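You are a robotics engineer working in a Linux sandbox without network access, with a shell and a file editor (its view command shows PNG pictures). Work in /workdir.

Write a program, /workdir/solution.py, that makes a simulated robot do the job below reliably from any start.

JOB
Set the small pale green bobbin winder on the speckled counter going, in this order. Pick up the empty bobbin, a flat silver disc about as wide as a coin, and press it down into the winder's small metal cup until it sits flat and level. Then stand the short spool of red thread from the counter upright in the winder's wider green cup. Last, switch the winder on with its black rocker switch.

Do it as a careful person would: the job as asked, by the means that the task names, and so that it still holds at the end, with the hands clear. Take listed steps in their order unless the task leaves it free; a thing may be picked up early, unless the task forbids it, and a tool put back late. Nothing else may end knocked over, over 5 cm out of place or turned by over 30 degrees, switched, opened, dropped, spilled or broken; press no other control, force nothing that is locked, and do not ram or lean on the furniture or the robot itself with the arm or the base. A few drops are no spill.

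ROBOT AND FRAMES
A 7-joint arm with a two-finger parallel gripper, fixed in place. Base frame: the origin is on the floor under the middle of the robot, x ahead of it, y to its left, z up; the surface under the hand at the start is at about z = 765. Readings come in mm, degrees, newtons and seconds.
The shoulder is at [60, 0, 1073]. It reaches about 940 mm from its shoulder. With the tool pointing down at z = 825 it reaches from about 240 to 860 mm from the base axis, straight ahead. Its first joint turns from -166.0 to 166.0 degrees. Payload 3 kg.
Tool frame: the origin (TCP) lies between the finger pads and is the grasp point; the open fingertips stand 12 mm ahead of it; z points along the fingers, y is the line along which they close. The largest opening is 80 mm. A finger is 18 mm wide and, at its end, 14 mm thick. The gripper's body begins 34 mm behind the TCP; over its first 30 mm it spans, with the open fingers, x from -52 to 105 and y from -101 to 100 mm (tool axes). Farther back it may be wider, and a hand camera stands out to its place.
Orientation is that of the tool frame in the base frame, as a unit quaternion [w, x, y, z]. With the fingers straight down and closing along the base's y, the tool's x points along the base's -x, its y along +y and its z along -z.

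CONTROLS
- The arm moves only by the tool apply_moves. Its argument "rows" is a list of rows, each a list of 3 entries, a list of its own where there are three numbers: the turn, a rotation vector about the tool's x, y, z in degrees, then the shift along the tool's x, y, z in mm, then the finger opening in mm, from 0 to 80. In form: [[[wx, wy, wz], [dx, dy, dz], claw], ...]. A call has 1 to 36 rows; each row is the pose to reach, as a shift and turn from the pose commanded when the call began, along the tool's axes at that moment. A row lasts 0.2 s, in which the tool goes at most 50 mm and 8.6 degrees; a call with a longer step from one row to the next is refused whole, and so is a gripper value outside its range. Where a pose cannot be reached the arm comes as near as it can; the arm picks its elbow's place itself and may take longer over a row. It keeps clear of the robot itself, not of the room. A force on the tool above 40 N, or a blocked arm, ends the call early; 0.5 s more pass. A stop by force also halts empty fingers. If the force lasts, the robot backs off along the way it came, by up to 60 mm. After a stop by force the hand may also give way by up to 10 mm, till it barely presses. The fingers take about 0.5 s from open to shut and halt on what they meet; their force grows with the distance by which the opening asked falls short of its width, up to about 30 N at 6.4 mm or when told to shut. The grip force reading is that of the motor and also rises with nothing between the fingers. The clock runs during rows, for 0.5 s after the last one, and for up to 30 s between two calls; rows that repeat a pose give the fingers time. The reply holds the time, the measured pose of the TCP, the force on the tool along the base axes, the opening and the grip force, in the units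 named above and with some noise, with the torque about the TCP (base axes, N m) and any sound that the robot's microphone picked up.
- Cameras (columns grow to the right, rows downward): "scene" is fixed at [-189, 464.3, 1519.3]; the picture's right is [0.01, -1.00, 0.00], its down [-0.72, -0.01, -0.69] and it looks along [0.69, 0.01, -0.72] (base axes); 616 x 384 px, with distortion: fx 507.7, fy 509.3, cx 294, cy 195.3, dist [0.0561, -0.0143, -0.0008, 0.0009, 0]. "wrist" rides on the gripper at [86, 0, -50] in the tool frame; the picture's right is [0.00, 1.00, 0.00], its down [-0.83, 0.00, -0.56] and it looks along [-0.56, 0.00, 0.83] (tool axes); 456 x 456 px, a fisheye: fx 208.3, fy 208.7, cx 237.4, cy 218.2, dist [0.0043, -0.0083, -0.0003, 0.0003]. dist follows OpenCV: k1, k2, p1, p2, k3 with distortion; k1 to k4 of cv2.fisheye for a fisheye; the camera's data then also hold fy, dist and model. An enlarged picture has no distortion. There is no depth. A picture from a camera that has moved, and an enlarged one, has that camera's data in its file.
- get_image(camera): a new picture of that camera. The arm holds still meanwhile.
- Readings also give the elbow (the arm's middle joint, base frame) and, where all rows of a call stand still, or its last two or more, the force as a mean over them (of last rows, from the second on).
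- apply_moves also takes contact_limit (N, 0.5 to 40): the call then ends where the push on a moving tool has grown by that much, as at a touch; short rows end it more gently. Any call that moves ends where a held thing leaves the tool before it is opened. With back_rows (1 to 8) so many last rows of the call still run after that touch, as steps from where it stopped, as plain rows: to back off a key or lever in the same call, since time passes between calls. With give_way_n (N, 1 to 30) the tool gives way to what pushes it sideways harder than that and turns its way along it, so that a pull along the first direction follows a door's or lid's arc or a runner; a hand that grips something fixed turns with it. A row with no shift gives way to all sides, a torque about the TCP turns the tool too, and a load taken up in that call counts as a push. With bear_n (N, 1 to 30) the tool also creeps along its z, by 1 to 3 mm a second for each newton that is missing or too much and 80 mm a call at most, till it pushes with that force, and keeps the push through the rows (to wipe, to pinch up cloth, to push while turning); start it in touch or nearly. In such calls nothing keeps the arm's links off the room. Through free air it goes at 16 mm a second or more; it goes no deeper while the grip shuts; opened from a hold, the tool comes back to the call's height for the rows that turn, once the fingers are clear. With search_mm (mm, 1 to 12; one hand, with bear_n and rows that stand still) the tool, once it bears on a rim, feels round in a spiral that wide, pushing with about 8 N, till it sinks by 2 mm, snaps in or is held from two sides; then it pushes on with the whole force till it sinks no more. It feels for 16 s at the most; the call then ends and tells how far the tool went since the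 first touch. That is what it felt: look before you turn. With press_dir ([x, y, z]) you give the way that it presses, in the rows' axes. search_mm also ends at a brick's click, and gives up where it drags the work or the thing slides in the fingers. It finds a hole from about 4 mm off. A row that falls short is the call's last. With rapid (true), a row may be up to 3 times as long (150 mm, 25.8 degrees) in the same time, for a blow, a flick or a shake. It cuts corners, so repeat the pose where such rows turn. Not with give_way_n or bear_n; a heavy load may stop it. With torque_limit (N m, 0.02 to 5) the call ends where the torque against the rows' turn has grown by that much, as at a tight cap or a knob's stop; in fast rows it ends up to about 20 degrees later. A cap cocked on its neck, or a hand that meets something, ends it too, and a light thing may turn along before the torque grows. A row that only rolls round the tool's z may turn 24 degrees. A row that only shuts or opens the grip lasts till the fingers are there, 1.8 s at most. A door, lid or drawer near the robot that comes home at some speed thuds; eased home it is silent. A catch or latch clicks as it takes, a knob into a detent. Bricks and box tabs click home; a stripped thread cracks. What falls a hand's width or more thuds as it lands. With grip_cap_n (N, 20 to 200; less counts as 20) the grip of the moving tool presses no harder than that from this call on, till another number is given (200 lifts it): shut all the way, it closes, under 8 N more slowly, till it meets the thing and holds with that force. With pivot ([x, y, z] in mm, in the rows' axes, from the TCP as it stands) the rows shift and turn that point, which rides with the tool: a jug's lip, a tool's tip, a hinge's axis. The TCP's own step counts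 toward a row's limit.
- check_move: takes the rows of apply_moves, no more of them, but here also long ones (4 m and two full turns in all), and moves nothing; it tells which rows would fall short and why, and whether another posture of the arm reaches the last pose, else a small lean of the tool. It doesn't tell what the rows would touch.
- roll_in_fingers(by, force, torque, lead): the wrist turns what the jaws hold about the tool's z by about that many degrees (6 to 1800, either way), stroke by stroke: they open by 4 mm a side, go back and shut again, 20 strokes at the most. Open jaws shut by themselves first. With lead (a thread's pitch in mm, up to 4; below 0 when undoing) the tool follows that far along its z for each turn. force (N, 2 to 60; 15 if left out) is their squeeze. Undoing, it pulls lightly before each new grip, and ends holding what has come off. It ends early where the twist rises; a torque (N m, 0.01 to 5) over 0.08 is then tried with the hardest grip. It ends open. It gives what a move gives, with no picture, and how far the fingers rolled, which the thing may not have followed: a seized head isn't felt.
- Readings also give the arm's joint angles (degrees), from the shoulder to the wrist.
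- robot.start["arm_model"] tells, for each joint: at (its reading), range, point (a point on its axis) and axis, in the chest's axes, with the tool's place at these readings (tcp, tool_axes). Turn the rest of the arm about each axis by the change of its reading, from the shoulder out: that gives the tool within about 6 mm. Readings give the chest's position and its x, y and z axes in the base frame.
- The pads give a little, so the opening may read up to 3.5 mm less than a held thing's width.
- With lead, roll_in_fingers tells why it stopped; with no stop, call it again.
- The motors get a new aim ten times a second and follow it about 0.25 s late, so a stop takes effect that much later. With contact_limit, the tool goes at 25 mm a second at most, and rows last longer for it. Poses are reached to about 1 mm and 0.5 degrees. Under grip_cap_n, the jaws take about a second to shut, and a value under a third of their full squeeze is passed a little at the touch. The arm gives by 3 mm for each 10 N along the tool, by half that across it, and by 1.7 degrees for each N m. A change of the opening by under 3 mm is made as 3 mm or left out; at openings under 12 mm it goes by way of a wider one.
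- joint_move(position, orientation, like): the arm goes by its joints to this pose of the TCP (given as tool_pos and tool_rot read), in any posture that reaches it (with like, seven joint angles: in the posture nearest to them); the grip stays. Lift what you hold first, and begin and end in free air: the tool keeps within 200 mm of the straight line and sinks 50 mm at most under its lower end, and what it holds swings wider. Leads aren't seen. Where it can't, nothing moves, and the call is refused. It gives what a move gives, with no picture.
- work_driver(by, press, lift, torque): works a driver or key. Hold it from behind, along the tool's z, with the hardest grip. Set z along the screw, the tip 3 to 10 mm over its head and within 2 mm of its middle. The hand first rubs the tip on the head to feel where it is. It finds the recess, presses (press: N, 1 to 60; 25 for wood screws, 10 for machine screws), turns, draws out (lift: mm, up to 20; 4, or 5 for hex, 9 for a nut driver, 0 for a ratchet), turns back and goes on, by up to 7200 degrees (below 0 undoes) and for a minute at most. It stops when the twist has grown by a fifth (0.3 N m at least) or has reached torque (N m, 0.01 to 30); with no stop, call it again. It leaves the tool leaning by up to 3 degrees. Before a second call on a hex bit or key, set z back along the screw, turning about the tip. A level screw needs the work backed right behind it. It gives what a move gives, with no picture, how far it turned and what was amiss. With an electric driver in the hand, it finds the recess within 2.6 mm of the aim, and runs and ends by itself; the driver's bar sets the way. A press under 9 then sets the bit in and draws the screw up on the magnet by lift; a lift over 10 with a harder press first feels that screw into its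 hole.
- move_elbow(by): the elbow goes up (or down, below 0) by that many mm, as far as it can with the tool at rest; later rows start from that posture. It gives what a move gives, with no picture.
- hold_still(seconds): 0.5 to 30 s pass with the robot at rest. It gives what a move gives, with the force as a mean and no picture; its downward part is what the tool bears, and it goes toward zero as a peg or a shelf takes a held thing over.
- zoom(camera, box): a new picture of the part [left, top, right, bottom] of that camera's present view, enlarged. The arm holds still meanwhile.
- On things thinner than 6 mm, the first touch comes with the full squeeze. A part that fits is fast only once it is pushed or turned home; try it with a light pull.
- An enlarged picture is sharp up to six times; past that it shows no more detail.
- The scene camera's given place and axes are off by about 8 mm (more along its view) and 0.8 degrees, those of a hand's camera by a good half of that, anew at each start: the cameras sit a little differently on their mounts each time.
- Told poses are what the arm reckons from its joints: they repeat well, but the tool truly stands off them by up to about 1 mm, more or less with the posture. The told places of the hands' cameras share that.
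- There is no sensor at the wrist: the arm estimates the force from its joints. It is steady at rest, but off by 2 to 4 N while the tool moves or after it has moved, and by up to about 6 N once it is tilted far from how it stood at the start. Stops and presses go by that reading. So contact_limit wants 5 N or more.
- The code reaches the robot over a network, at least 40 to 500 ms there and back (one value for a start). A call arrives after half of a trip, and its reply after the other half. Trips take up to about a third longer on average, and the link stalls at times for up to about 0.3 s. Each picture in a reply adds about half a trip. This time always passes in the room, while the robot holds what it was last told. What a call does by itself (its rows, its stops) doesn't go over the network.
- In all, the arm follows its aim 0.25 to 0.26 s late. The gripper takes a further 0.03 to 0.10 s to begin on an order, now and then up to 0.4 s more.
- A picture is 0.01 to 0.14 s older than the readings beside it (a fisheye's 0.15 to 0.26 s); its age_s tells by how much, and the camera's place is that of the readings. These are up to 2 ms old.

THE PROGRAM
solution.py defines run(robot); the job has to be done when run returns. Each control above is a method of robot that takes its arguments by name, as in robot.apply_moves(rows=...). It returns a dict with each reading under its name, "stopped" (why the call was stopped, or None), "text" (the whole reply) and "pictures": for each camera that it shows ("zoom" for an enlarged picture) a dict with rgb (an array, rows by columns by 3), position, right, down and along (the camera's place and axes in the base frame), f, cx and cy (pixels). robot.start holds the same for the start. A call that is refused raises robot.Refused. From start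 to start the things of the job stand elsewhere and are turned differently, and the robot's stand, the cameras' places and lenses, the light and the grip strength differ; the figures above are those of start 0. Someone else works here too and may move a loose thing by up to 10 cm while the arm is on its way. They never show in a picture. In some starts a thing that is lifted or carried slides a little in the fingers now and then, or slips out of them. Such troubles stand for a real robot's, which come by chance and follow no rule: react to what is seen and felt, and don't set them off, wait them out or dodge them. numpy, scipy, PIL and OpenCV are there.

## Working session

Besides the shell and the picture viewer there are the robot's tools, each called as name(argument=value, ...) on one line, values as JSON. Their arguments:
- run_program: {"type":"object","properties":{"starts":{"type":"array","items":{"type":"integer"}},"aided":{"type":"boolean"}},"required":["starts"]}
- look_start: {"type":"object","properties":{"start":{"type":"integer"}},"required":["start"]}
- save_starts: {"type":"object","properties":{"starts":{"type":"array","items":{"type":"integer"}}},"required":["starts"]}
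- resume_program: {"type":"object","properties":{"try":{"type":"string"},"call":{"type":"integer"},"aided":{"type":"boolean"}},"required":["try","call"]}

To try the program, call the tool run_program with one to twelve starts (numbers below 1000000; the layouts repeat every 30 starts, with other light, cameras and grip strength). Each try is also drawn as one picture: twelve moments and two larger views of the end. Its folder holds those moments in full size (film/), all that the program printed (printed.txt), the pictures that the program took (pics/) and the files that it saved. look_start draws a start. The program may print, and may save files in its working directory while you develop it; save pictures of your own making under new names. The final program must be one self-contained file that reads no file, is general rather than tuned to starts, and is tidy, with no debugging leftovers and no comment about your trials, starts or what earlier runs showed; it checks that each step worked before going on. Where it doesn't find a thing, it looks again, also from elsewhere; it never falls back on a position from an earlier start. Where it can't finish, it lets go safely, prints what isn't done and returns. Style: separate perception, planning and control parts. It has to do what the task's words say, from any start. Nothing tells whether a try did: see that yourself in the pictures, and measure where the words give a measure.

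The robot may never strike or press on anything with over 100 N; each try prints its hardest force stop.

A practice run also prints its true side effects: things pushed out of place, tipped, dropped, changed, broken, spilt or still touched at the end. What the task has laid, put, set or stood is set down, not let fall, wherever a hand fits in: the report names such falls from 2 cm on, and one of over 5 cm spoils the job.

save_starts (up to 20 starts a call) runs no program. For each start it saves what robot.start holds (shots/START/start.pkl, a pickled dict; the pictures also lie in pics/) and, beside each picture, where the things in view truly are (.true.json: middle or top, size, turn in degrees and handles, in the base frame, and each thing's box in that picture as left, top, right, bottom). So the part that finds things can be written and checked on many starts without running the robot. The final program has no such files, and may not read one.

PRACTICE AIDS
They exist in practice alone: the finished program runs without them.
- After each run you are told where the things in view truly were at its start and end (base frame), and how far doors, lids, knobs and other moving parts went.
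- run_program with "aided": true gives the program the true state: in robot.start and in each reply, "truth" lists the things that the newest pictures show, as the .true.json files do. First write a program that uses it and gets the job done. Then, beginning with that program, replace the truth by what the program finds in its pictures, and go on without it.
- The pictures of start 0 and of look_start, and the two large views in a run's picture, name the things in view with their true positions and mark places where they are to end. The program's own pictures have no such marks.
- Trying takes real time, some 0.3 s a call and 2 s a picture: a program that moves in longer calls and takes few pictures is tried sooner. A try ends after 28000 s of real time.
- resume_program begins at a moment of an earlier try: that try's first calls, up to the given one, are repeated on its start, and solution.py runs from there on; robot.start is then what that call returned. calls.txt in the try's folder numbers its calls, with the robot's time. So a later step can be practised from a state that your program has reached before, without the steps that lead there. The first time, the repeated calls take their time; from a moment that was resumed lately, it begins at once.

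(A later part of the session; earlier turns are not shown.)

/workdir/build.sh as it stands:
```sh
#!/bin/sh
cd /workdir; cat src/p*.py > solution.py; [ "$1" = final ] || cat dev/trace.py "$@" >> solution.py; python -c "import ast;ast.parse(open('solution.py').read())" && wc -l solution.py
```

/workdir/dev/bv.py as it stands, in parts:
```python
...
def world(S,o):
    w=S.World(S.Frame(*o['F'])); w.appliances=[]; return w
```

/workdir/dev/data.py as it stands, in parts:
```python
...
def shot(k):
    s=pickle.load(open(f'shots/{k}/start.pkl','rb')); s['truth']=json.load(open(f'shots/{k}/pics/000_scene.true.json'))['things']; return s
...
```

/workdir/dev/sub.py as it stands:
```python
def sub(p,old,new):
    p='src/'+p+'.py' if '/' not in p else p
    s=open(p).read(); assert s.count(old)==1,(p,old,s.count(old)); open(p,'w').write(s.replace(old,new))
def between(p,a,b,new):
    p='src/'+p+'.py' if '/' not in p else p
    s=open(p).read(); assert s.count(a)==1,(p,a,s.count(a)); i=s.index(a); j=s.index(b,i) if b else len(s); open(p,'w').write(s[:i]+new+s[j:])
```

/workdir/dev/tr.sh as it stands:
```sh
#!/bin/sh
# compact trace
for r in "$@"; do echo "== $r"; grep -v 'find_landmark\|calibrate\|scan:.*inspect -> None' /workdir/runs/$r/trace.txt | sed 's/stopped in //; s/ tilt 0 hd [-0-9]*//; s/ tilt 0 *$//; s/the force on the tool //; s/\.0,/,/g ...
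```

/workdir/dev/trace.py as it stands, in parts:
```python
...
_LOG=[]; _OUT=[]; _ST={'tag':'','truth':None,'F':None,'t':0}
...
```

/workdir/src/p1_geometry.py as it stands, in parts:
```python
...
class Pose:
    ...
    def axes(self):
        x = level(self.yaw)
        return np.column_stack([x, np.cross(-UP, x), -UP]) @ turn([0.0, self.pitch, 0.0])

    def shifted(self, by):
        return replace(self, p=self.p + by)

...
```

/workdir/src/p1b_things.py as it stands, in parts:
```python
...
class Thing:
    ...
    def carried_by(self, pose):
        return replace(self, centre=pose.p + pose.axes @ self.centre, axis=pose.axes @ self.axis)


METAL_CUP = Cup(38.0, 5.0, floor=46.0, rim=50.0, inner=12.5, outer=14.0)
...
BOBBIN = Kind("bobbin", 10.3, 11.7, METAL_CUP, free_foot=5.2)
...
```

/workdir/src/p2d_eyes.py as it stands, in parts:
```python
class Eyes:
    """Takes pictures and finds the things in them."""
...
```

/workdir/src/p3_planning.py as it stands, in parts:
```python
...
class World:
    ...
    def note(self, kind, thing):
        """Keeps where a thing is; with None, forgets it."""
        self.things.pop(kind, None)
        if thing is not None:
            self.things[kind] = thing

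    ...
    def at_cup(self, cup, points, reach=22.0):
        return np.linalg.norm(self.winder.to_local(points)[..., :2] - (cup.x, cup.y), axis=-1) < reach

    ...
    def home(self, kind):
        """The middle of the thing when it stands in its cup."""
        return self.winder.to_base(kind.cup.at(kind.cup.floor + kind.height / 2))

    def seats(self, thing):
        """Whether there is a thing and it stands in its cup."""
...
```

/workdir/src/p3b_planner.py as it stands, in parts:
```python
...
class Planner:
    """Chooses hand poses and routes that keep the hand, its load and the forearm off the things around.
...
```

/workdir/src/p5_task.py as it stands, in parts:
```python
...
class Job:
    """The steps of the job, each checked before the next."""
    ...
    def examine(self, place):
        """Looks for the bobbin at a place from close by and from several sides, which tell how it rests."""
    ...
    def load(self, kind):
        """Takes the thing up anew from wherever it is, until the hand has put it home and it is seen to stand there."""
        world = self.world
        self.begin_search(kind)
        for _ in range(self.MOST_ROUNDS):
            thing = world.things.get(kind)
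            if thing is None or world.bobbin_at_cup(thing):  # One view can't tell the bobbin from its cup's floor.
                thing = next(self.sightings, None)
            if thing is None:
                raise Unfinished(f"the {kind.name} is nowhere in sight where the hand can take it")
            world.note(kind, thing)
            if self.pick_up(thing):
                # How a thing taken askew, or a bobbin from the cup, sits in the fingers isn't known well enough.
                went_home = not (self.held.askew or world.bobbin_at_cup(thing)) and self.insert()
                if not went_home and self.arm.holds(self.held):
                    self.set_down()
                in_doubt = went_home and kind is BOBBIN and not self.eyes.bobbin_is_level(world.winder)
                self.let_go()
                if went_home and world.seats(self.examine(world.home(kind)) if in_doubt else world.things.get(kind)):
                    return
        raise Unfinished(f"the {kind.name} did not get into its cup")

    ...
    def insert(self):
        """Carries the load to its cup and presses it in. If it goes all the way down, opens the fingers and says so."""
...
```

```bash
cd /workdir && python - <<'EOF'
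import sys; sys.path.insert(0,'dev')
from sub import *
f='src/p5_task.py'
sub(f,'''                if went_home and world.seats(self.examine(world.home(kind)) if in_doubt else world.things.get(kind)):
''','''                if in_doubt:
                    world.note(kind, self.examine(world.home(kind)))
                if went_home and world.seats(world.things.get(kind)):
''')
EOF
cat > dev/exp_doubt.py <<'EOF'
_lv=Eyes.bobbin_is_level
def _lv2(self,w):
    _lv(self,w); return False
Eyes.bobbin_is_level=_lv2
_seat=Planner.seat
def _seat2(self,held,*a):
    s=_seat(self,held,*a); j=_ST['job']
    off=abs(_LOG[0][2]['tool_pos'][0])%3
    if held.kind is BOBBIN and len(j.grasps)==1 and _ST['tag'].endswith('insert') and _OFF.get(round(_LOG[0][2]['tool_pos'][0],1)): s=s.shifted(j.world.winder.axes[:,1]*_OFF[round(_LOG[0][2]['tool_pos'][0],1)])
    return s
EOF
python - <<'EOF'
import sys; sys.path.insert(0,'dev')
from data import *
o={round(shot(k)['tool_pos'][0],1):v for k,v in ((31,0),(32,-3.2),(34,3.2),(35,-4.2))}
open('/workdir/dev/exp_doubt.py','a').write('_OFF=%r\n'%{float(k):v for k,v in o.items()}); print(o)
EOF
./build.sh dev/exp_doubt.py
```

```text
{394.5: 0, 414.6: -3.2, 492.9: 3.2, 113.3: -4.2}
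1951 solution.py
```

run_program(starts=[31,32,34,35], aided=true)

```text
start 31: the program ran to its end; ended at 142 s after 95 calls; force stops 0; side effects: none; picture: runs/055_start31/film.png
truly, at the start (base frame, mm): empty bobbin middle [265.0, 321.0, 771.0], turned 142.0 degrees; bobbin winder bobbin seat top [518.0, 634.0, 811.0], turned -45.0 degrees; thread spool middle [371.0, 601.0, 786.0], turned -36.0 degrees; bobbin winder spool holder top [470.0, 689.0, 808.0], turned -45.0 degrees; bobbin winder power switch middle [471.0, 640.0, 813.0], turned to -7.0 degrees (shut -7.0, open 7.0); card in a laminating pouch middle [566.0, 240.0, 795.0], turned -45.0 degrees
truly, at the end (base frame, mm): empty bobbin middle [518.0, 634.0, 817.0], turned 58.0 degrees; bobbin winder bobbin seat top [518.0, 634.0, 811.0], turned -157.0 degrees; thread spool middle [471.0, 689.0, 829.0], turned -61.0 degrees; bobbin winder spool holder top [470.0, 689.0, 808.0], turned -45.0 degrees; bobbin winder power switch middle [470.0, 640.0, 813.0], turned to 7.0 degrees (shut -7.0, open 7.0); thread spool middle [361.0, 431.0, 786.0], turned 45.0 degrees; sewing machine handwheel middle [307.0, 697.0, 985.0], turned to 0.0 degrees (shut 0.0, open 360.0); sewing machine power switch middle [301.0, 704.0, 805.0], turned to -7.0 degrees (shut -7.0, open 7.0); bobbin winder spindle cup middle [518.0, 634.0, 811.0], turned to 3848.3 degrees (shut 0.0, open 360.0); bobbin winder middle [488.0, 658.0, 794.0], turned -45.0 degrees; sewing machine stitch dial middle [202.0, 704.0, 915.0], turned to 0.0 degrees (shut 0.0, open 70.0); laminator reverse button middle [598.0, 463.0, 858.0], slid to -0.0 (shut 0.0, open 3.0); thread spool middle [226.0, 792.0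, 1071.0], turned 45.0 degrees; card in a laminating pouch middle [566.0, 240.0, 795.0], turned -45.0 degrees; sewing machine middle [165.0, 857.0, 915.0], turned -45.0 degrees; laminator middle [686.0, 360.0, 810.0], turned -45.0 degrees
truly, parts that move: bobbin winder power switch turns from -7 (shut) to 7 (open) degrees: -7 at the start, -7 to 7 on the way, 7 at the end; sewing machine handwheel turns from 0 (shut) to 360 (open) degrees: 0 at the start, 0 to 0 on the way, 0 at the end; sewing machine stitch dial turns from 0 (shut) to 70 (open) degrees: 0 at the start, 0 to 0 on the way, 0 at the end; laminator reverse button slides from 0 (shut) to 3 (open) mm: -0 at the start, -0 to -0 on the way, -0 at the end; sewing machine power switch turns from -7 (shut) to 7 (open) degrees: -7 at the start, -7 to -7 on the way, -7 at the end; bobbin winder spindle cup turns from 0 (shut) to 360 (open) degrees: 0 at the start, 0 to 3848.3 on the way, 3848.3 at the end
Done: the bobbin and the spool are in their cups and the winder runs.

start 32: the program ran to its end; ended at 98 s after 86 calls; force stops 0; side effects: none; picture: runs/055_start32/film.png
truly, at the start (base frame, mm): empty bobbin middle [309.0, 322.0, 771.0], turned 125.0 degrees; bobbin winder bobbin seat top [518.0, 634.0, 811.0], turned -45.0 degrees; thread spool middle [477.0, 519.0, 786.0], turned -142.0 degrees; bobbin winder spool holder top [470.0, 689.0, 808.0], turned -45.0 degrees; bobbin winder power switch middle [470.0, 640.0, 813.0], turned to -7.0 degrees (shut -7.0, open 7.0); laminator reverse button middle [598.0, 463.0, 858.0], slid to -0.0 (shut 0.0, open 3.0); thread spool middle [361.0, 431.0, 786.0], turned 45.0 degrees; card in a laminating pouch middle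 [566.0, 240.0, 795.0], turned -45.0 degrees; sewing machine handwheel middle [307.0, 698.0, 985.0], turned to 0.0 degrees (shut 0.0, open 360.0); laminator middle [686.0, 361.0, 810.0], turned -45.0 degrees
truly, at the end (base frame, mm): empty bobbin middle [518.0, 635.0, 817.0], turned -38.0 degrees; bobbin winder bobbin seat top [518.0, 634.0, 811.0], turned 119.0 degrees; thread spool middle [471.0, 689.0, 829.0], turned -93.0 degrees; bobbin winder spool holder top [470.0, 689.0, 808.0], turned -45.0 degrees; bobbin winder power switch middle [470.0, 640.0, 813.0], turned to 7.0 degrees (shut -7.0, open 7.0); thread spool middle [361.0, 431.0, 786.0], turned 45.0 degrees; sewing machine handwheel middle [307.0, 698.0, 985.0], turned to 0.0 degrees (shut 0.0, open 360.0); sewing machine power switch middle [301.0, 704.0, 805.0], turned to -7.0 degrees (shut -7.0, open 7.0); bobbin winder spindle cup middle [518.0, 634.0, 811.0], turned to 3043.7 degrees (shut 0.0, open 360.0); bobbin winder middle [488.0, 658.0, 794.0], turned -45.0 degrees; sewing machine stitch dial middle [202.0, 704.0, 915.0], turned to 0.0 degrees (shut 0.0, open 70.0); laminator reverse button middle [598.0, 463.0, 858.0], slid to -0.0 (shut 0.0, open 3.0); card in a laminating pouch middle [566.0, 240.0, 795.0], turned -45.0 degrees; sewing machine middle [164.0, 857.0, 915.0], turned -45.0 degrees; laminator middle [686.0, 361.0, 810.0], turned -45.0 degrees; bobbin winder cord middle [637.0, 761.0, 796.0]
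truly, parts that move: bobbin winder power switch turns from -7 (shut) to 7 (open) degrees: -7 at the start, -7 to 7 on the way, 7 at the end; laminator reverse button slides from 0 (shut) to 3 (open) mm: -0 at the start, -0 to -0 on the way, -0 at the end; sewing machine handwheel turns from 0 (shut) to 360 (open) degrees: 0 at the start, 0 to 0 on the way, 0 at the end; sewing machine stitch dial turns from 0 (shut) to 70 (open) degrees: 0 at the start, 0 to 0 on the way, 0 at the end; sewing machine power switch turns from -7 (shut) to 7 (open) degrees: -7 at the start, -7 to -7 on the way, -7 at the end; bobbin winder spindle cup turns from 0 (shut) to 360 (open) degrees: 0 at the start, -1 to 3043.7 on the way, 3043.7 at the end; thread drawer slides from 0 (shut) to 379 (open) mm: 0 at the start, 0 to 0 on the way, 0 at the end; bobbins drawer slides from 0 (shut) to 379 (open) mm: 0 at the start, 0 to 0 on the way, 0 at the end
Done: the bobbin and the spool are in their cups and the winder runs.

start 34: the program ran to its end; ended at 137 s after 99 calls; force stops 0; side effects: none; picture: runs/055_start34/film.png
truly, at the start (base frame, mm): empty bobbin middle [688.0, 200.0, 771.0], turned -112.0 degrees; bobbin winder bobbin seat top [765.0, 82.0, 811.0], turned -90.0 degrees; thread spool middle [386.0, -74.0, 786.0], turned -89.0 degrees; bobbin winder spool holder top [770.0, 155.0, 808.0], turned -90.0 degrees; bobbin winder power switch middle [735.0, 120.0, 813.0], turned to -7.0 degrees (shut -7.0, open 7.0); thread spool middle [510.0, 50.0, 786.0], turned 0.0 degrees; laminator reverse button middle [700.0, -95.0, 858.0], slid to -0.0 (shut 0.0, open 3.0); sewing machine handwheel middle [660.0, 276.0, 985.0], turned to 0.0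 degrees (shut 0.0, open 360.0); card in a laminating pouch middle [520.0, -230.0, 795.0], turned -90.0 degrees; bobbin winder spindle cup middle [765.0, 82.0, 811.0], turned to 0.0 degrees (shut 0.0, open 360.0); sewing machine stitch dial middle [590.0, 355.0, 915.0], turned to 0.0 degrees (shut 0.0, open 70.0); bobbin winder middle [760.0, 120.0, 794.0], turned -90.0 degrees; laminator middle [690.0, -230.0, 810.0], turned -90.0 degrees; thread spool middle [670.0, 400.0, 1071.0], turned 0.0 degrees; sewing machine power switch middle [660.0, 285.0, 805.0], turned to -7.0 degrees (shut -7.0, open 7.0)
truly, at the end (base frame, mm): empty bobbin middle [765.0, 83.0, 817.0], turned -87.0 degrees; bobbin winder bobbin seat top [765.0, 82.0, 811.0], turned -156.0 degrees; thread spool middle [770.0, 154.0, 829.0], turned -40.0 degrees; bobbin winder spool holder top [770.0, 155.0, 808.0], turned -90.0 degrees; bobbin winder power switch middle [735.0, 120.0, 813.0], turned to 7.0 degrees (shut -7.0, open 7.0); thread spool middle [510.0, 50.0, 786.0], turned 0.0 degrees; sewing machine handwheel middle [660.0, 276.0, 985.0], turned to 0.0 degrees (shut 0.0, open 360.0); sewing machine power switch middle [660.0, 285.0, 805.0], turned to -7.0 degrees (shut -7.0, open 7.0); bobbin winder spindle cup middle [765.0, 82.0, 811.0], turned to 3534.5 degrees (shut 0.0, open 360.0); bobbin winder middle [760.0, 120.0, 794.0], turned -90.0 degrees; sewing machine stitch dial middle [590.0, 355.0, 915.0], turned to 0.0 degrees (shut 0.0, open 70.0); laminator reverse button middle [700.0, -95.0, 858.0], slid to -0.0 (shut 0.0, open 3.0); card in a laminating pouch middle [520.0, -230.0, 795.0], turned -90.0 degrees; sewing machine middle [673.0, 490.0, 915.0], turned -90.0 degrees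; laminator middle [690.0, -230.0, 810.0], turned -90.0 degrees; bobbin winder cord middle [938.0, 88.0, 796.0]
truly, parts that move: bobbin winder power switch turns from -7 (shut) to 7 (open) degrees: -7 at the start, -7 to 7 on the way, 7 at the end; laminator reverse button slides from 0 (shut) to 3 (open) mm: -0 at the start, -0 to -0 on the way, -0 at the end; sewing machine handwheel turns from 0 (shut) to 360 (open) degrees: 0 at the start, 0 to 0 on the way, 0 at the end; bobbin winder spindle cup turns from 0 (shut) to 360 (open) degrees: 0 at the start, -1.2 to 3534.5 on the way, 3534.5 at the end; sewing machine stitch dial turns from 0 (shut) to 70 (open) degrees: 0 at the start, 0 to 0 on the way, 0 at the end; sewing machine power switch turns from -7 (shut) to 7 (open) degrees: -7 at the start, -7 to -7 on the way, -7 at the end; thread drawer slides from 0 (shut) to 379 (open) mm: 0 at the start, 0 to 0 on the way, 0 at the end; bobbins drawer slides from 0 (shut) to 379 (open) mm: 0 at the start, 0 to 0 on the way, 0 at the end
Done: the bobbin and the spool are in their cups and the winder runs.

start 35: the program ran to its end; ended at 207 s after 152 calls; force stops 0; side effects: none; picture: runs/055_start35/film.png
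truly, at the start (base frame, mm): empty bobbin middle [132.0, 574.0, 771.0], turned 60.0 degrees; bobbin winder bobbin seat top [377.0, 634.0, 811.0], turned -45.0 degrees; thread spool middle [110.0, 386.0, 786.0], turned 120.0 degrees; bobbin winder spool holder top [329.0, 689.0, 808.0], turned -45.0 degrees; bobbin winder power switch middle [329.0, 640.0, 813.0], turned to -7.0 degrees (shut -7.0, open 7.0); sewing machine handwheel middle [165.0, 698.0, 985.0], turned to 0.0 degrees (shut 0.0, open 360.0); sewing machine stitch dial middle [60.0, 704.0, 915.0], turned to 0.0 degrees (shut 0.0, open 70.0); thread spool middle [85.0, 792.0, 1071.0], turned 45.0 degrees; thread spool middle [219.0, 431.0, 786.0], turned 45.0 degrees; sewing machine power switch middle [159.0, 704.0, 805.0], turned to -7.0 degrees (shut -7.0, open 7.0); laminator reverse button middle [456.0, 463.0, 858.0], slid to -0.0 (shut 0.0, open 3.0); bobbin winder spindle cup middle [377.0, 634.0, 811.0], turned to 0.0 degrees (shut 0.0, open 360.0); sewing machine middle [23.0, 857.0, 915.0], turned -45.0 degrees
truly, at the end (base frame, mm): empty bobbin middle [377.0, 634.0, 817.0], turned -126.0 degrees; bobbin winder bobbin seat top [377.0, 634.0, 811.0], turned -16.0 degrees; thread spool middle [329.0, 690.0, 829.0], turned -40.0 degrees; bobbin winder spool holder top [329.0, 689.0, 808.0], turned -45.0 degrees; bobbin winder power switch middle [329.0, 640.0, 813.0], turned to 7.0 degrees (shut -7.0, open 7.0); thread spool middle [222.0, 432.0, 786.0], turned 41.0 degrees; sewing machine handwheel middle [165.0, 698.0, 985.0], turned to 0.0 degrees (shut 0.0, open 360.0); sewing machine power switch middle [159.0, 704.0, 805.0], turned to -7.0 degrees (shut -7.0, open 7.0);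 bobbin winder spindle cup middle [377.0, 634.0, 811.0], turned to 3269.3 degrees (shut 0.0, open 360.0); bobbin winder middle [347.0, 658.0, 794.0], turned -45.0 degrees; sewing machine stitch dial middle [60.0, 704.0, 915.0], turned to 0.0 degrees (shut 0.0, open 70.0); laminator reverse button middle [456.0, 463.0, 858.0], slid to -0.0 (shut 0.0, open 3.0); thread spool middle [85.0, 792.0, 1071.0], turned 45.0 degrees; card in a laminating pouch middle [424.0, 240.0, 795.0], turned -45.0 degrees; sewing machine middle [23.0, 857.0, 915.0], turned -45.0 degrees; laminator middle [545.0, 361.0, 810.0], turned -45.0 degrees
truly, parts that move: bobbin winder power switch turns from -7 (shut) to 7 (open) degrees: -7 at the start, -7 to 7 on the way, 7 at the end; sewing machine handwheel turns from 0 (shut) to 360 (open) degrees: 0 at the start, 0 to 0 on the way, 0 at the end; sewing machine stitch dial turns from 0 (shut) to 70 (open) degrees: 0 at the start, 0 to 0 on the way, 0 at the end; sewing machine power switch turns from -7 (shut) to 7 (open) degrees: -7 at the start, -7 to -7 on the way, -7 at the end; laminator reverse button slides from 0 (shut) to 3 (open) mm: -0 at the start, -0 to -0 on the way, -0 at the end; bobbin winder spindle cup turns from 0 (shut) to 360 (open) degrees: 0 at the start, 0 to 3269.3 on the way, 3269.3 at the end
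Done: the bobbin and the spool are in their cups and the winder runs.
```

```bash
cd /workdir && for k in 31 32 34 35; do sh dev/tr.sh 055_start$k | grep -v "survey\|scan\|insert.load\|spool" | cut -c1-150; done
```

```text
== 055_start31
 27.0 #18 look_into_cup:bobbin.inspect -> None 
 30.1 grasp -> plan [82.6, -395.1, 18.6] cost 13 yaw 420 pitch 10 top 270
 39.2 #32 pick_up.inspect -> bobbin [80.4, -396.1, 5.9] TRUE [80.4, -395.2, 6]
 46.4 #36 insert.insertion -> plan [38, 6.3, 63.8] cost 1 yaw 450 pitch 11 top 84 
 52.5 #38 insert.winder_at -> frame [0.2, -0, 0] 0.2 
 61.4 #44 stop: row 8: changed by as much as [38.4, 6.4, 64.4] w 19.2 []
 61.4 #44 touch dz 0.7 xy err [-0. -0.6] joints [ 27. 65. 42. 70. -50. 52. -149.]
 63.1 #45 load:bobbin.insert -> True 
 63.1 #46 bobbin_is_level.bobbin_in_cup -> bobbin [38.3, 6, 52.2] tilt 2 hd -30 TRUE [38.7, 5.7, 52]
 63.1 #46 load:bobbin.bobbin_is_level -> True 
 66.9 #49 let_go.inspect -> bobbin [39.1, 5.7, 51.9] TRUE [38.7, 5.7, 52]
 78.6 joint n4 (bobbin [38.2, 6.2, 52.7] tilt 2 hd 50 TRUE [38.7, 5.7, 52] tilt 0, 1.07)
 78.6 #57 load:bobbin.examine -> bobbin [38.2, 6.2, 52.7] tilt 2 hd 50 TRUE [38.7, 5.7, 52]
 78.6 grasp -> plan [-44.1, -119.1, 31] cost 5 yaw 480 pitch 20 top 137
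 91.1 #61 pick_up.inspect -> None 
101.6 grasp -> plan [-59.5, -190.8, 31] cost 5 yaw 490 pitch 20 top 270
113.0 #75 insert.insertion -> plan [-35.3, 9.8, 72.7] cost 4 yaw 470 pitch 20 top 104 
116.5 #77 insert.winder_at -> frame [0.6, 0.5, 0] 0.2 
124.6 #82 stop: row 13: changed by as much as [-34.6, 10.4, 73.3] w 27.5 []
124.6 #82 touch dz 0.8 xy err [ 0.2 -0.2] joints [ 30. 64. 41. 73. -52. 39. -162.]
131.4 #88 look_into_cup:bobbin.inspect -> bobbin [38.2, 5.3, 51.9] TRUE [38.7, 5.7, 52]
131.4 #89 .count_seated -> 2 
134.3 #90 switch_on.switch_press -> plan [0.7, -28.2, 66.4] cost 2 yaw 450 pitch 20 top 150 
138.2 #92 stop: row 7: changed by as much as [1, -28.3, 65.9] w 0.0 ['heard: click']
138.2 #92 touch dz 2.5 xy err [ 0.1 -0.3] joints [ 30. 54. 34. 88. -55. 34. -134.]
141.6 #95 switch_on.lamp -> True 
== 055_start32
 21.2 #18 look_into_cup:bobbin.inspect -> None 
 23.7 grasp -> plan [112.7, -363, 19.6] cost 0 yaw 420 pitch 20 top 270
 29.1 #32 pick_up.inspect -> bobbin [112, -364.5, 5.9] TRUE [110.8, -363.4, 6]
 34.9 #36 insert.insertion -> plan [37.6, 6, 65.9] cost 1 yaw 450 pitch 20 top 86 
 39.8 #38 insert.winder_at -> frame [1.2, -0.6, 0] 0.1 
 47.5 #45 stop: row 8: changed by as much as [38.5, 5.9, 66.2] w 18.0 []
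 47.5 #45 touch dz 0.3 xy err [ 0. -0.2] joints [ 24. 62. 41. 79. -60. 40. -140.]
 48.9 #46 load:bobbin.insert -> True 
 48.9 #47 bobbin_is_level.bobbin_in_cup -> bobbin [39.5, 4.9, 52.3] tilt 2 hd 110 TRUE [38.7, 5.7, 52]
 48.9 #47 load:bobbin.bobbin_is_level -> True 
 51.7 #50 let_go.inspect -> bobbin [39.3, 4.7, 51.9] TRUE [38.7, 5.7, 52]
 60.8 joint n4 (bobbin [39.7, 4.8, 51.9] tilt 1 hd -132 TRUE [38.7, 5.7, 52] tilt 0, 0.98)
 60.8 #58 load:bobbin.examine -> bobbin [39.7, 4.8, 51.9] tilt 1 hd -132 TRUE [38.7, 5.7, 52]
 60.8 grasp -> plan [91.8, -103, 31] cost 8 yaw 420 pitch 20 top 137
 74.1 #66 insert.insertion -> plan [-35.8, 10.3, 72.7] cost 5 yaw 470 pitch 20 top 104 
 78.3 #68 insert.winder_at -> frame [1.3, -0.5, 0] 0.1 
 84.6 #73 stop: row 13: changed by as much as [-34.8, 11.3, 72.8] w 25.8 []
 84.6 #73 touch dz -0.1 xy err [ 0.3 -0.5] joints [ 28. 66. 46. 73. -56. 41. -160.]
 90.0 #79 look_into_cup:bobbin.inspect -> bobbin [39.1, 3.7, 51.9] TRUE [38.7, 5.7, 52]
 90.0 #80 .count_seated -> 2 
 91.7 #81 switch_on.switch_press -> plan [1.3, -29.2, 66.4] cost 2 yaw 450 pitch 20 top 150 
 95.1 #83 stop: row 7: changed by as much as [2.1, -29.9, 65.5] w 0.0 ['heard: click']
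 95.1 #83 touch dz 2.1 xy err [ 0.1 -1.1] joints [ 26. 56. 38. 87. -60. 36. -132.]
 98.1 #86 switch_on.lamp -> True 
== 055_start34
 20.8 #18 look_into_cup:bobbin.inspect -> None 
 23.3 grasp -> plan [-78, -73.2, 17.2] cost 69 yaw 370 pitch 0 top 270
 23.3 #29 pick_up.elbow_swing -> [-13.54, 0.86, 25, 133.84, -14.48, 43.1, -98.08] (24s)
 57.5 grasp -> plan [-78, -73.2, 17.2] cost 56 yaw 370 pitch 0 top 210
 59.7 #37 pick_up.inspect -> None 
 59.7 grasp -> plan [-112.2, -136.7, 18.6] cost 68 yaw 360 pitch -10 top 71
 59.7 #42 pick_up.elbow_swing -> None 
 64.0 #45 pick_up.inspect -> bobbin [-111.1, -135.9, 5.9] TRUE [-111, -137, 6]
 69.6 #49 insert.insertion -> plan [38.6, 3.1, 64.8] cost 1 yaw 450 pitch -10 top 85 
 73.3 #51 insert.winder_at -> frame [0.1, -1.1, 0] -0.1 
 81.0 #58 stop: row 7: changed by as much as [37, 3, 64.4] w 18.3 []
 81.0 #58 touch dz 0.5 xy err [0.6 0.3] joints [ -18. 58. 36. 74. -31. 68. -159.]
 82.4 #59 load:bobbin.insert -> True 
 82.4 #60 bobbin_is_level.bobbin_in_cup -> bobbin [37.5, 4, 52] tilt 1 hd 71 TRUE [37, 4, 52]
 82.4 #60 load:bobbin.bobbin_is_level -> True 
 85.3 #63 let_go.inspect -> bobbin [38.3, 3.2, 51.9] TRUE [37, 4, 52]
 94.4 joint n4 (bobbin [37.4, 3.5, 52.4] tilt 1 hd 90 TRUE [37, 4, 52] tilt 0, 1.08)
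 94.4 #71 load:bobbin.examine -> bobbin [37.4, 3.5, 52.4] tilt 1 hd 90 TRUE [37, 4, 52]
 94.4 grasp -> plan [195.7, -373, 31] cost 9 yaw 420 pitch 20 top 137
110.6 #79 insert.insertion -> plan [-36.2, 10.7, 74] cost 4 yaw 470 pitch 20 top 105 
116.2 #81 insert.winder_at -> frame [1.2, -0.8, 0] -0.1 
122.6 #86 stop: row 13: changed by as much as [-34.8, 11.2, 74.1] w 26.9 []
122.6 #86 touch dz -0.6 xy err [-0.3 -0.3] joints [ -18. 49. 33. 97. -44. 26. -161.]
128.1 #92 look_into_cup:bobbin.inspect -> bobbin [38.7, 2.9, 51.9] TRUE [37, 4, 52]
128.1 #93 .count_seated -> 2 
130.0 #94 switch_on.switch_press -> plan [1.2, -29.5, 66.4] cost 2 yaw 450 pitch 20 top 150 
133.4 #96 stop: row 7: changed by as much as [1.2, -30.7, 65.1] w 0.0 ['heard: click']
133.4 #96 touch dz 1.7 xy err [-1.2 -0. ] joints [ -14. 40. 23. 108. -50. 21. -134.]
136.9 #99 switch_on.lamp -> True 
== 055_start35
 20.7 #17 look_into_cup:bobbin.inspect -> None 
 23.1 grasp -> plan [-92.5, -213.8, 19.6] cost 21 yaw 200 pitch 20 top 270
 36.0 #32 pick_up.inspect -> bobbin [-92.5, -210.8, 5.9] TRUE [-92.8, -210.7, 6]
 41.8 #36 insert.insertion -> plan [39.1, 3.9, 65.8] cost 1 yaw 450 pitch 19 top 86 
 46.0 #37 stop: row 15: the held thing left the tool; the commanded [14.2, -182.9, 40.2] w 0.0 []
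 46.0 #37 load:bobbin.insert -> False 
 48.8 #40 let_go.inspect -> None 
 48.8 grasp -> plan [1.7, -178, 19.6] cost 2 yaw 370 pitch 20 top 98
 52.9 #48 pick_up.inspect -> bobbin [1.5, -179.1, 5.9] TRUE [1.9, -176.7, 6]
 58.8 #52 insert.insertion -> plan [37.6, 4.3, 65.4] cost 1 yaw 450 pitch 19 top 85 
 62.3 #54 insert.winder_at -> frame [0.8, -2.6, 0] -0.0 
 68.8 #60 stop: row 7: changed by as much as [37.8, 4.8, 65.3] w 18.2 []
 68.8 #60 touch dz 0.2 xy err [-0.5 0.6] joints [ 40. 44. 25. 100. -50. 27. -127.]
 70.2 #61 load:bobbin.insert -> True 
 70.2 #62 bobbin_is_level.bobbin_in_cup -> bobbin [39.1, 3, 52.3] tilt 3 hd -86 TRUE [38, 5, 52]
 70.2 #62 load:bobbin.bobbin_is_level -> True 
 73.1 #65 let_go.inspect -> bobbin [38.7, 3, 51.9] TRUE [38, 5, 52]
 82.3 joint n4 (bobbin [37.8, 2.8, 52.5] TRUE [38, 5, 52] tilt 0, 0.99)
 82.3 #73 load:bobbin.examine -> bobbin [37.8, 2.8, 52.5] TRUE [38, 5, 52]
 82.3 grasp -> plan [24.4, -361.1, 31] cost -0 yaw 420 pitch 20 top 137
 96.0 #81 insert.insertion -> plan [-36, 7.6, 74] cost 4 yaw 470 pitch 20 top 105 
 98.0 #82 stop: row 6: the held thing left the tool; the commanded [11.4, -250.4, 66.7] w 0.0 []
100.6 #85 let_go.inspect -> None 
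100.6 grasp -> plan [55, -272.2, 16.4] cost 37 yaw 415 pitch 10 top 125
100.6 #87 pick_up.elbow_swing -> None (4s)
109.0 #90 pick_up.inspect -> None 
116.1 grasp -> plan [55.9, -272.9, 15.1] cost 40 yaw 240 pitch 0 top 270
116.1 #97 pick_up.elbow_swing -> None (4s)
135.8 #104 set_down.set_down -> plan [-9.3, -332.6, 14.9] cost 14 yaw 400 pitch 10 top 54 
146.3 #108 stop: row 12: changed by as much as [-8.9, -332.8, 15.7] w 42.0 []
146.3 #108 touch dz 0.8 xy err [ 0.2 -0.4] joints [ 26. 33. 52. 142. -72. 38. -35.]
149.1 grasp -> plan [-12.6, -325.4, 17.9] cost 45 yaw 309 pitch 40 top 74
149.1 #111 pick_up.elbow_swing -> None 
159.0 #118 insert.insertion -> None 
159.0 #118 set_down.set_down -> plan [-9.3, -332.6, 35.5] cost 62 yaw 380 pitch -35 top 55 
163.3 #120 set_down.load -> load[5.1, 1.6, 9.3] lean 20.6 at [-9.6, -334.8, 44.8] TRUE [-10.8, -332.3, 45] tilt 15 
167.6 #122 stop: row 13: changed by as much as [-8.7, -332.5, 33.8] w 25.9 []
167.6 #122 touch dz -1.4 xy err [ 0.5 -0.3] joints [ -6. 58. 60. 147. -55. 18. -56.]
170.3 grasp -> plan [-2.6, -332, 31] cost 10 yaw 370 pitch 20 top 92
179.8 #132 insert.insertion -> plan [-36.9, 10.3, 94] cost 10 yaw 470 pitch 19 top 125 
187.1 #134 insert.winder_at -> frame [0.7, -2.1, 0] -0.0 
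193.2 #139 stop: row 13: changed by as much as [-36.2, 11.5, 93] w 24.8 []
193.2 #139 touch dz -0.3 xy err [0. 0.3] joints [ 27. 59. 53. 91. -68. 43. -140.]
198.7 #145 look_into_cup:bobbin.inspect -> bobbin [38, 0.8, 51.9] TRUE [38, 5, 52]
198.7 #146 .count_seated -> 2 
200.4 #147 switch_on.switch_press -> plan [0.7, -30.8, 66.4] cost 3 yaw 450 pitch 20 top 150 
203.8 #149 stop: row 7: changed by as much as [0.7, -31, 64.2] w 0.0 ['heard: click']
203.8 #149 touch dz 0.8 xy err [-0.1 -0.1] joints [ 26. 51. 46. 102. -74. 38. -110.]
207.2 #152 switch_on.lamp -> True 
```

```bash
cd /workdir && sed -i '/^Eyes.bobbin_is_level=_lv2/d' dev/exp_doubt.py && echo 'Planner.seat=_seat2' >> dev/exp_doubt.py && sed -i 's/^_OFF=.*/_OFF={394.5:-2.6,414.6:-3.4,492.9:3.4}/; s/len(j.grasps)==1/not _ST.get("once")/' dev/exp_doubt.py && cat >> dev/exp_doubt.py <<'EOF'
_lg=Job.let_go
def _lg2(self):
    if self.world.at_cup(METAL_CUP,self.held.carried_by(self.arm.pose).centre): _ST['once']=True
    _lg(self)
Job.let_go=_lg2
_sd=Job.set_down
def _sd2(self): _ST['once']=True; _sd(self)
Job.set_down=_sd2
EOF
./build.sh dev/exp_doubt.py
```

```text
1959 solution.py
```

run_program(starts=[31,32,34], aided=true)

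```text
start 31: the program ran to its end; ended at 212 s after 149 calls; force stops 0; side effects: none; picture: runs/056_start31/film.png
truly, at the start (base frame, mm): empty bobbin middle [265.0, 321.0, 771.0], turned 142.0 degrees; bobbin winder bobbin seat top [518.0, 634.0, 811.0], turned -45.0 degrees; thread spool middle [371.0, 601.0, 786.0], turned -36.0 degrees; bobbin winder spool holder top [470.0, 689.0, 808.0], turned -45.0 degrees; bobbin winder power switch middle [471.0, 640.0, 813.0], turned to -7.0 degrees (shut -7.0, open 7.0); card in a laminating pouch middle [566.0, 240.0, 795.0], turned -45.0 degrees
truly, at the end (base frame, mm): empty bobbin middle [519.0, 634.0, 817.0], turned 66.0 degrees; bobbin winder bobbin seat top [519.0, 634.0, 811.0], turned -134.0 degrees; thread spool middle [471.0, 690.0, 829.0], turned -47.0 degrees; bobbin winder spool holder top [471.0, 689.0, 808.0], turned -45.0 degrees; bobbin winder power switch middle [470.0, 640.0, 813.0], turned to 7.0 degrees (shut -7.0, open 7.0); thread spool middle [361.0, 431.0, 786.0], turned 45.0 degrees; sewing machine handwheel middle [307.0, 697.0, 985.0], turned to 0.0 degrees (shut 0.0, open 360.0); sewing machine power switch middle [301.0, 704.0, 805.0], turned to -7.0 degrees (shut -7.0, open 7.0); bobbin winder spindle cup middle [519.0, 634.0, 811.0], turned to 3871.3 degrees (shut 0.0, open 360.0); bobbin winder middle [488.0, 657.0, 794.0], turned -45.0 degrees; sewing machine stitch dial middle [202.0, 704.0, 915.0], turned to 0.0 degrees (shut 0.0, open 70.0); laminator reverse button middle [598.0, 463.0, 858.0], slid to -0.0 (shut 0.0, open 3.0); thread spool middle [226.0, 792.0, 1071.0], turned 45.0 degrees; card in a laminating pouch middle [566.0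, 240.0, 795.0], turned -45.0 degrees; sewing machine middle [165.0, 857.0, 915.0], turned -45.0 degrees; laminator middle [686.0, 360.0, 810.0], turned -45.0 degrees
truly, parts that move: bobbin winder power switch turns from -7 (shut) to 7 (open) degrees: -7 at the start, -7 to 7 on the way, 7 at the end; sewing machine handwheel turns from 0 (shut) to 360 (open) degrees: 0 at the start, 0 to 0 on the way, 0 at the end; sewing machine stitch dial turns from 0 (shut) to 70 (open) degrees: 0 at the start, 0 to 0 on the way, 0 at the end; laminator reverse button slides from 0 (shut) to 3 (open) mm: -0 at the start, -0 to -0 on the way, -0 at the end; sewing machine power switch turns from -7 (shut) to 7 (open) degrees: -7 at the start, -7 to -7 on the way, -7 at the end; bobbin winder spindle cup turns from 0 (shut) to 360 (open) degrees: 0 at the start, -0.8 to 3871.3 on the way, 3871.3 at the end
Done: the bobbin and the spool are in their cups and the winder runs.

start 32: the program ran to its end; ended at 108 s after 103 calls; force stops 0; side effects: none; picture: runs/056_start32/film.png
truly, at the start (base frame, mm): empty bobbin middle [309.0, 322.0, 771.0], turned 125.0 degrees; bobbin winder bobbin seat top [518.0, 634.0, 811.0], turned -45.0 degrees; thread spool middle [477.0, 519.0, 786.0], turned -142.0 degrees; bobbin winder spool holder top [470.0, 689.0, 808.0], turned -45.0 degrees; bobbin winder power switch middle [470.0, 640.0, 813.0], turned to -7.0 degrees (shut -7.0, open 7.0); laminator reverse button middle [598.0, 463.0, 858.0], slid to -0.0 (shut 0.0, open 3.0); thread spool middle [361.0, 431.0, 786.0], turned 45.0 degrees; card in a laminating pouch middle [566.0, 240.0, 795.0], turned -45.0 degrees; sewing machine handwheel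 middle [307.0, 698.0, 985.0], turned to 0.0 degrees (shut 0.0, open 360.0); laminator middle [686.0, 361.0, 810.0], turned -45.0 degrees
truly, at the end (base frame, mm): empty bobbin middle [517.0, 634.0, 817.0], turned 10.0 degrees; bobbin winder bobbin seat top [518.0, 634.0, 811.0], turned -133.0 degrees; thread spool middle [471.0, 689.0, 829.0], turned -92.0 degrees; bobbin winder spool holder top [470.0, 689.0, 808.0], turned -45.0 degrees; bobbin winder power switch middle [470.0, 640.0, 813.0], turned to 7.0 degrees (shut -7.0, open 7.0); thread spool middle [361.0, 431.0, 786.0], turned 45.0 degrees; sewing machine handwheel middle [307.0, 698.0, 985.0], turned to 0.0 degrees (shut 0.0, open 360.0); sewing machine power switch middle [301.0, 704.0, 805.0], turned to -7.0 degrees (shut -7.0, open 7.0); bobbin winder spindle cup middle [518.0, 634.0, 811.0], turned to 3152.3 degrees (shut 0.0, open 360.0); bobbin winder middle [488.0, 658.0, 794.0], turned -45.0 degrees; sewing machine stitch dial middle [202.0, 704.0, 915.0], turned to 0.0 degrees (shut 0.0, open 70.0); laminator reverse button middle [598.0, 463.0, 858.0], slid to -0.0 (shut 0.0, open 3.0); card in a laminating pouch middle [566.0, 240.0, 795.0], turned -45.0 degrees; sewing machine middle [164.0, 857.0, 915.0], turned -45.0 degrees; laminator middle [686.0, 361.0, 810.0], turned -45.0 degrees; bobbin winder cord middle [637.0, 761.0, 796.0]
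truly, parts that move: bobbin winder power switch turns from -7 (shut) to 7 (open) degrees: -7 at the start, -7 to 7 on the way, 7 at the end; laminator reverse button slides from 0 (shut) to 3 (open) mm: -0 at the start, -0 to -0 on the way, -0 at the end; sewing machine handwheel turns from 0 (shut) to 360 (open) degrees: 0 at the start, 0 to 0 on the way, 0 at the end; sewing machine stitch dial turns from 0 (shut) to 70 (open) degrees: 0 at the start, 0 to 0 on the way, 0 at the end; sewing machine power switch turns from -7 (shut) to 7 (open) degrees: -7 at the start, -7 to -7 on the way, -7 at the end; bobbin winder spindle cup turns from 0 (shut) to 360 (open) degrees: 0 at the start, -4.7 to 3152.3 on the way, 3152.3 at the end; thread drawer slides from 0 (shut) to 379 (open) mm: 0 at the start, 0 to 0 on the way, 0 at the end; bobbins drawer slides from 0 (shut) to 379 (open) mm: 0 at the start, 0 to 0 on the way, 0 at the end
Done: the bobbin and the spool are in their cups and the winder runs.

start 34: the program ran to its end; ended at 226 s after 163 calls; force stops 1, the hardest at 40 N; side effects: none; picture: runs/056_start34/film.png
truly, at the start (base frame, mm): empty bobbin middle [688.0, 200.0, 771.0], turned -112.0 degrees; bobbin winder bobbin seat top [765.0, 82.0, 811.0], turned -90.0 degrees; thread spool middle [386.0, -74.0, 786.0], turned -89.0 degrees; bobbin winder spool holder top [770.0, 155.0, 808.0], turned -90.0 degrees; bobbin winder power switch middle [735.0, 120.0, 813.0], turned to -7.0 degrees (shut -7.0, open 7.0); thread spool middle [510.0, 50.0, 786.0], turned 0.0 degrees; laminator reverse button middle [700.0, -95.0, 858.0], slid to -0.0 (shut 0.0, open 3.0); sewing machine handwheel middle [660.0, 276.0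, 985.0], turned to 0.0 degrees (shut 0.0, open 360.0); card in a laminating pouch middle [520.0, -230.0, 795.0], turned -90.0 degrees; bobbin winder spindle cup middle [765.0, 82.0, 811.0], turned to 0.0 degrees (shut 0.0, open 360.0); sewing machine stitch dial middle [590.0, 355.0, 915.0], turned to 0.0 degrees (shut 0.0, open 70.0); bobbin winder middle [760.0, 120.0, 794.0], turned -90.0 degrees; laminator middle [690.0, -230.0, 810.0], turned -90.0 degrees; thread spool middle [670.0, 400.0, 1071.0], turned 0.0 degrees; sewing machine power switch middle [660.0, 285.0, 805.0], turned to -7.0 degrees (shut -7.0, open 7.0)
truly, at the end (base frame, mm): empty bobbin middle [764.0, 79.0, 817.0], turned 171.0 degrees; bobbin winder bobbin seat top [765.0, 81.0, 811.0], turned -166.0 degrees; thread spool middle [771.0, 153.0, 829.0], turned -42.0 degrees; bobbin winder spool holder top [770.0, 154.0, 808.0], turned -90.0 degrees; bobbin winder power switch middle [735.0, 119.0, 813.0], turned to 7.0 degrees (shut -7.0, open 7.0); thread spool middle [510.0, 50.0, 786.0], turned 0.0 degrees; sewing machine handwheel middle [660.0, 276.0, 985.0], turned to 0.0 degrees (shut 0.0, open 360.0); sewing machine power switch middle [660.0, 285.0, 805.0], turned to -7.0 degrees (shut -7.0, open 7.0); bobbin winder spindle cup middle [765.0, 81.0, 811.0], turned to 3163.7 degrees (shut 0.0, open 360.0); bobbin winder middle [760.0, 119.0, 794.0], turned -90.0 degrees; sewing machine stitch dial middle [590.0, 355.0, 915.0], turned to 0.0 degrees (shut 0.0, open 70.0); laminator reverse button middle [700.0, -95.0, 858.0], slid to -0.0 (shut 0.0, open 3.0); card in a laminating pouch middle [520.0, -230.0, 795.0], turned -90.0 degrees; sewing machine middle [673.0, 490.0, 915.0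], turned -90.0 degrees; laminator middle [690.0, -230.0, 810.0], turned -90.0 degrees; bobbin winder cord middle [938.0, 87.0, 796.0]
truly, parts that move: bobbin winder power switch turns from -7 (shut) to 7 (open) degrees: -7 at the start, -7 to 7 on the way, 7 at the end; laminator reverse button slides from 0 (shut) to 3 (open) mm: -0 at the start, -0 to -0 on the way, -0 at the end; sewing machine handwheel turns from 0 (shut) to 360 (open) degrees: 0 at the start, 0 to 0 on the way, 0 at the end; bobbin winder spindle cup turns from 0 (shut) to 360 (open) degrees: 0 at the start, 0 to 3163.7 on the way, 3163.7 at the end; sewing machine stitch dial turns from 0 (shut) to 70 (open) degrees: 0 at the start, 0 to 0 on the way, 0 at the end; sewing machine power switch turns from -7 (shut) to 7 (open) degrees: -7 at the start, -7 to -7 on the way, -7 at the end; thread drawer slides from 0 (shut) to 379 (open) mm: 0 at the start, 0 to 0 on the way, 0 at the end; bobbins drawer slides from 0 (shut) to 379 (open) mm: 0 at the start, 0 to 0 on the way, 0 at the end
Done: the bobbin and the spool are in their cups and the winder runs.
```

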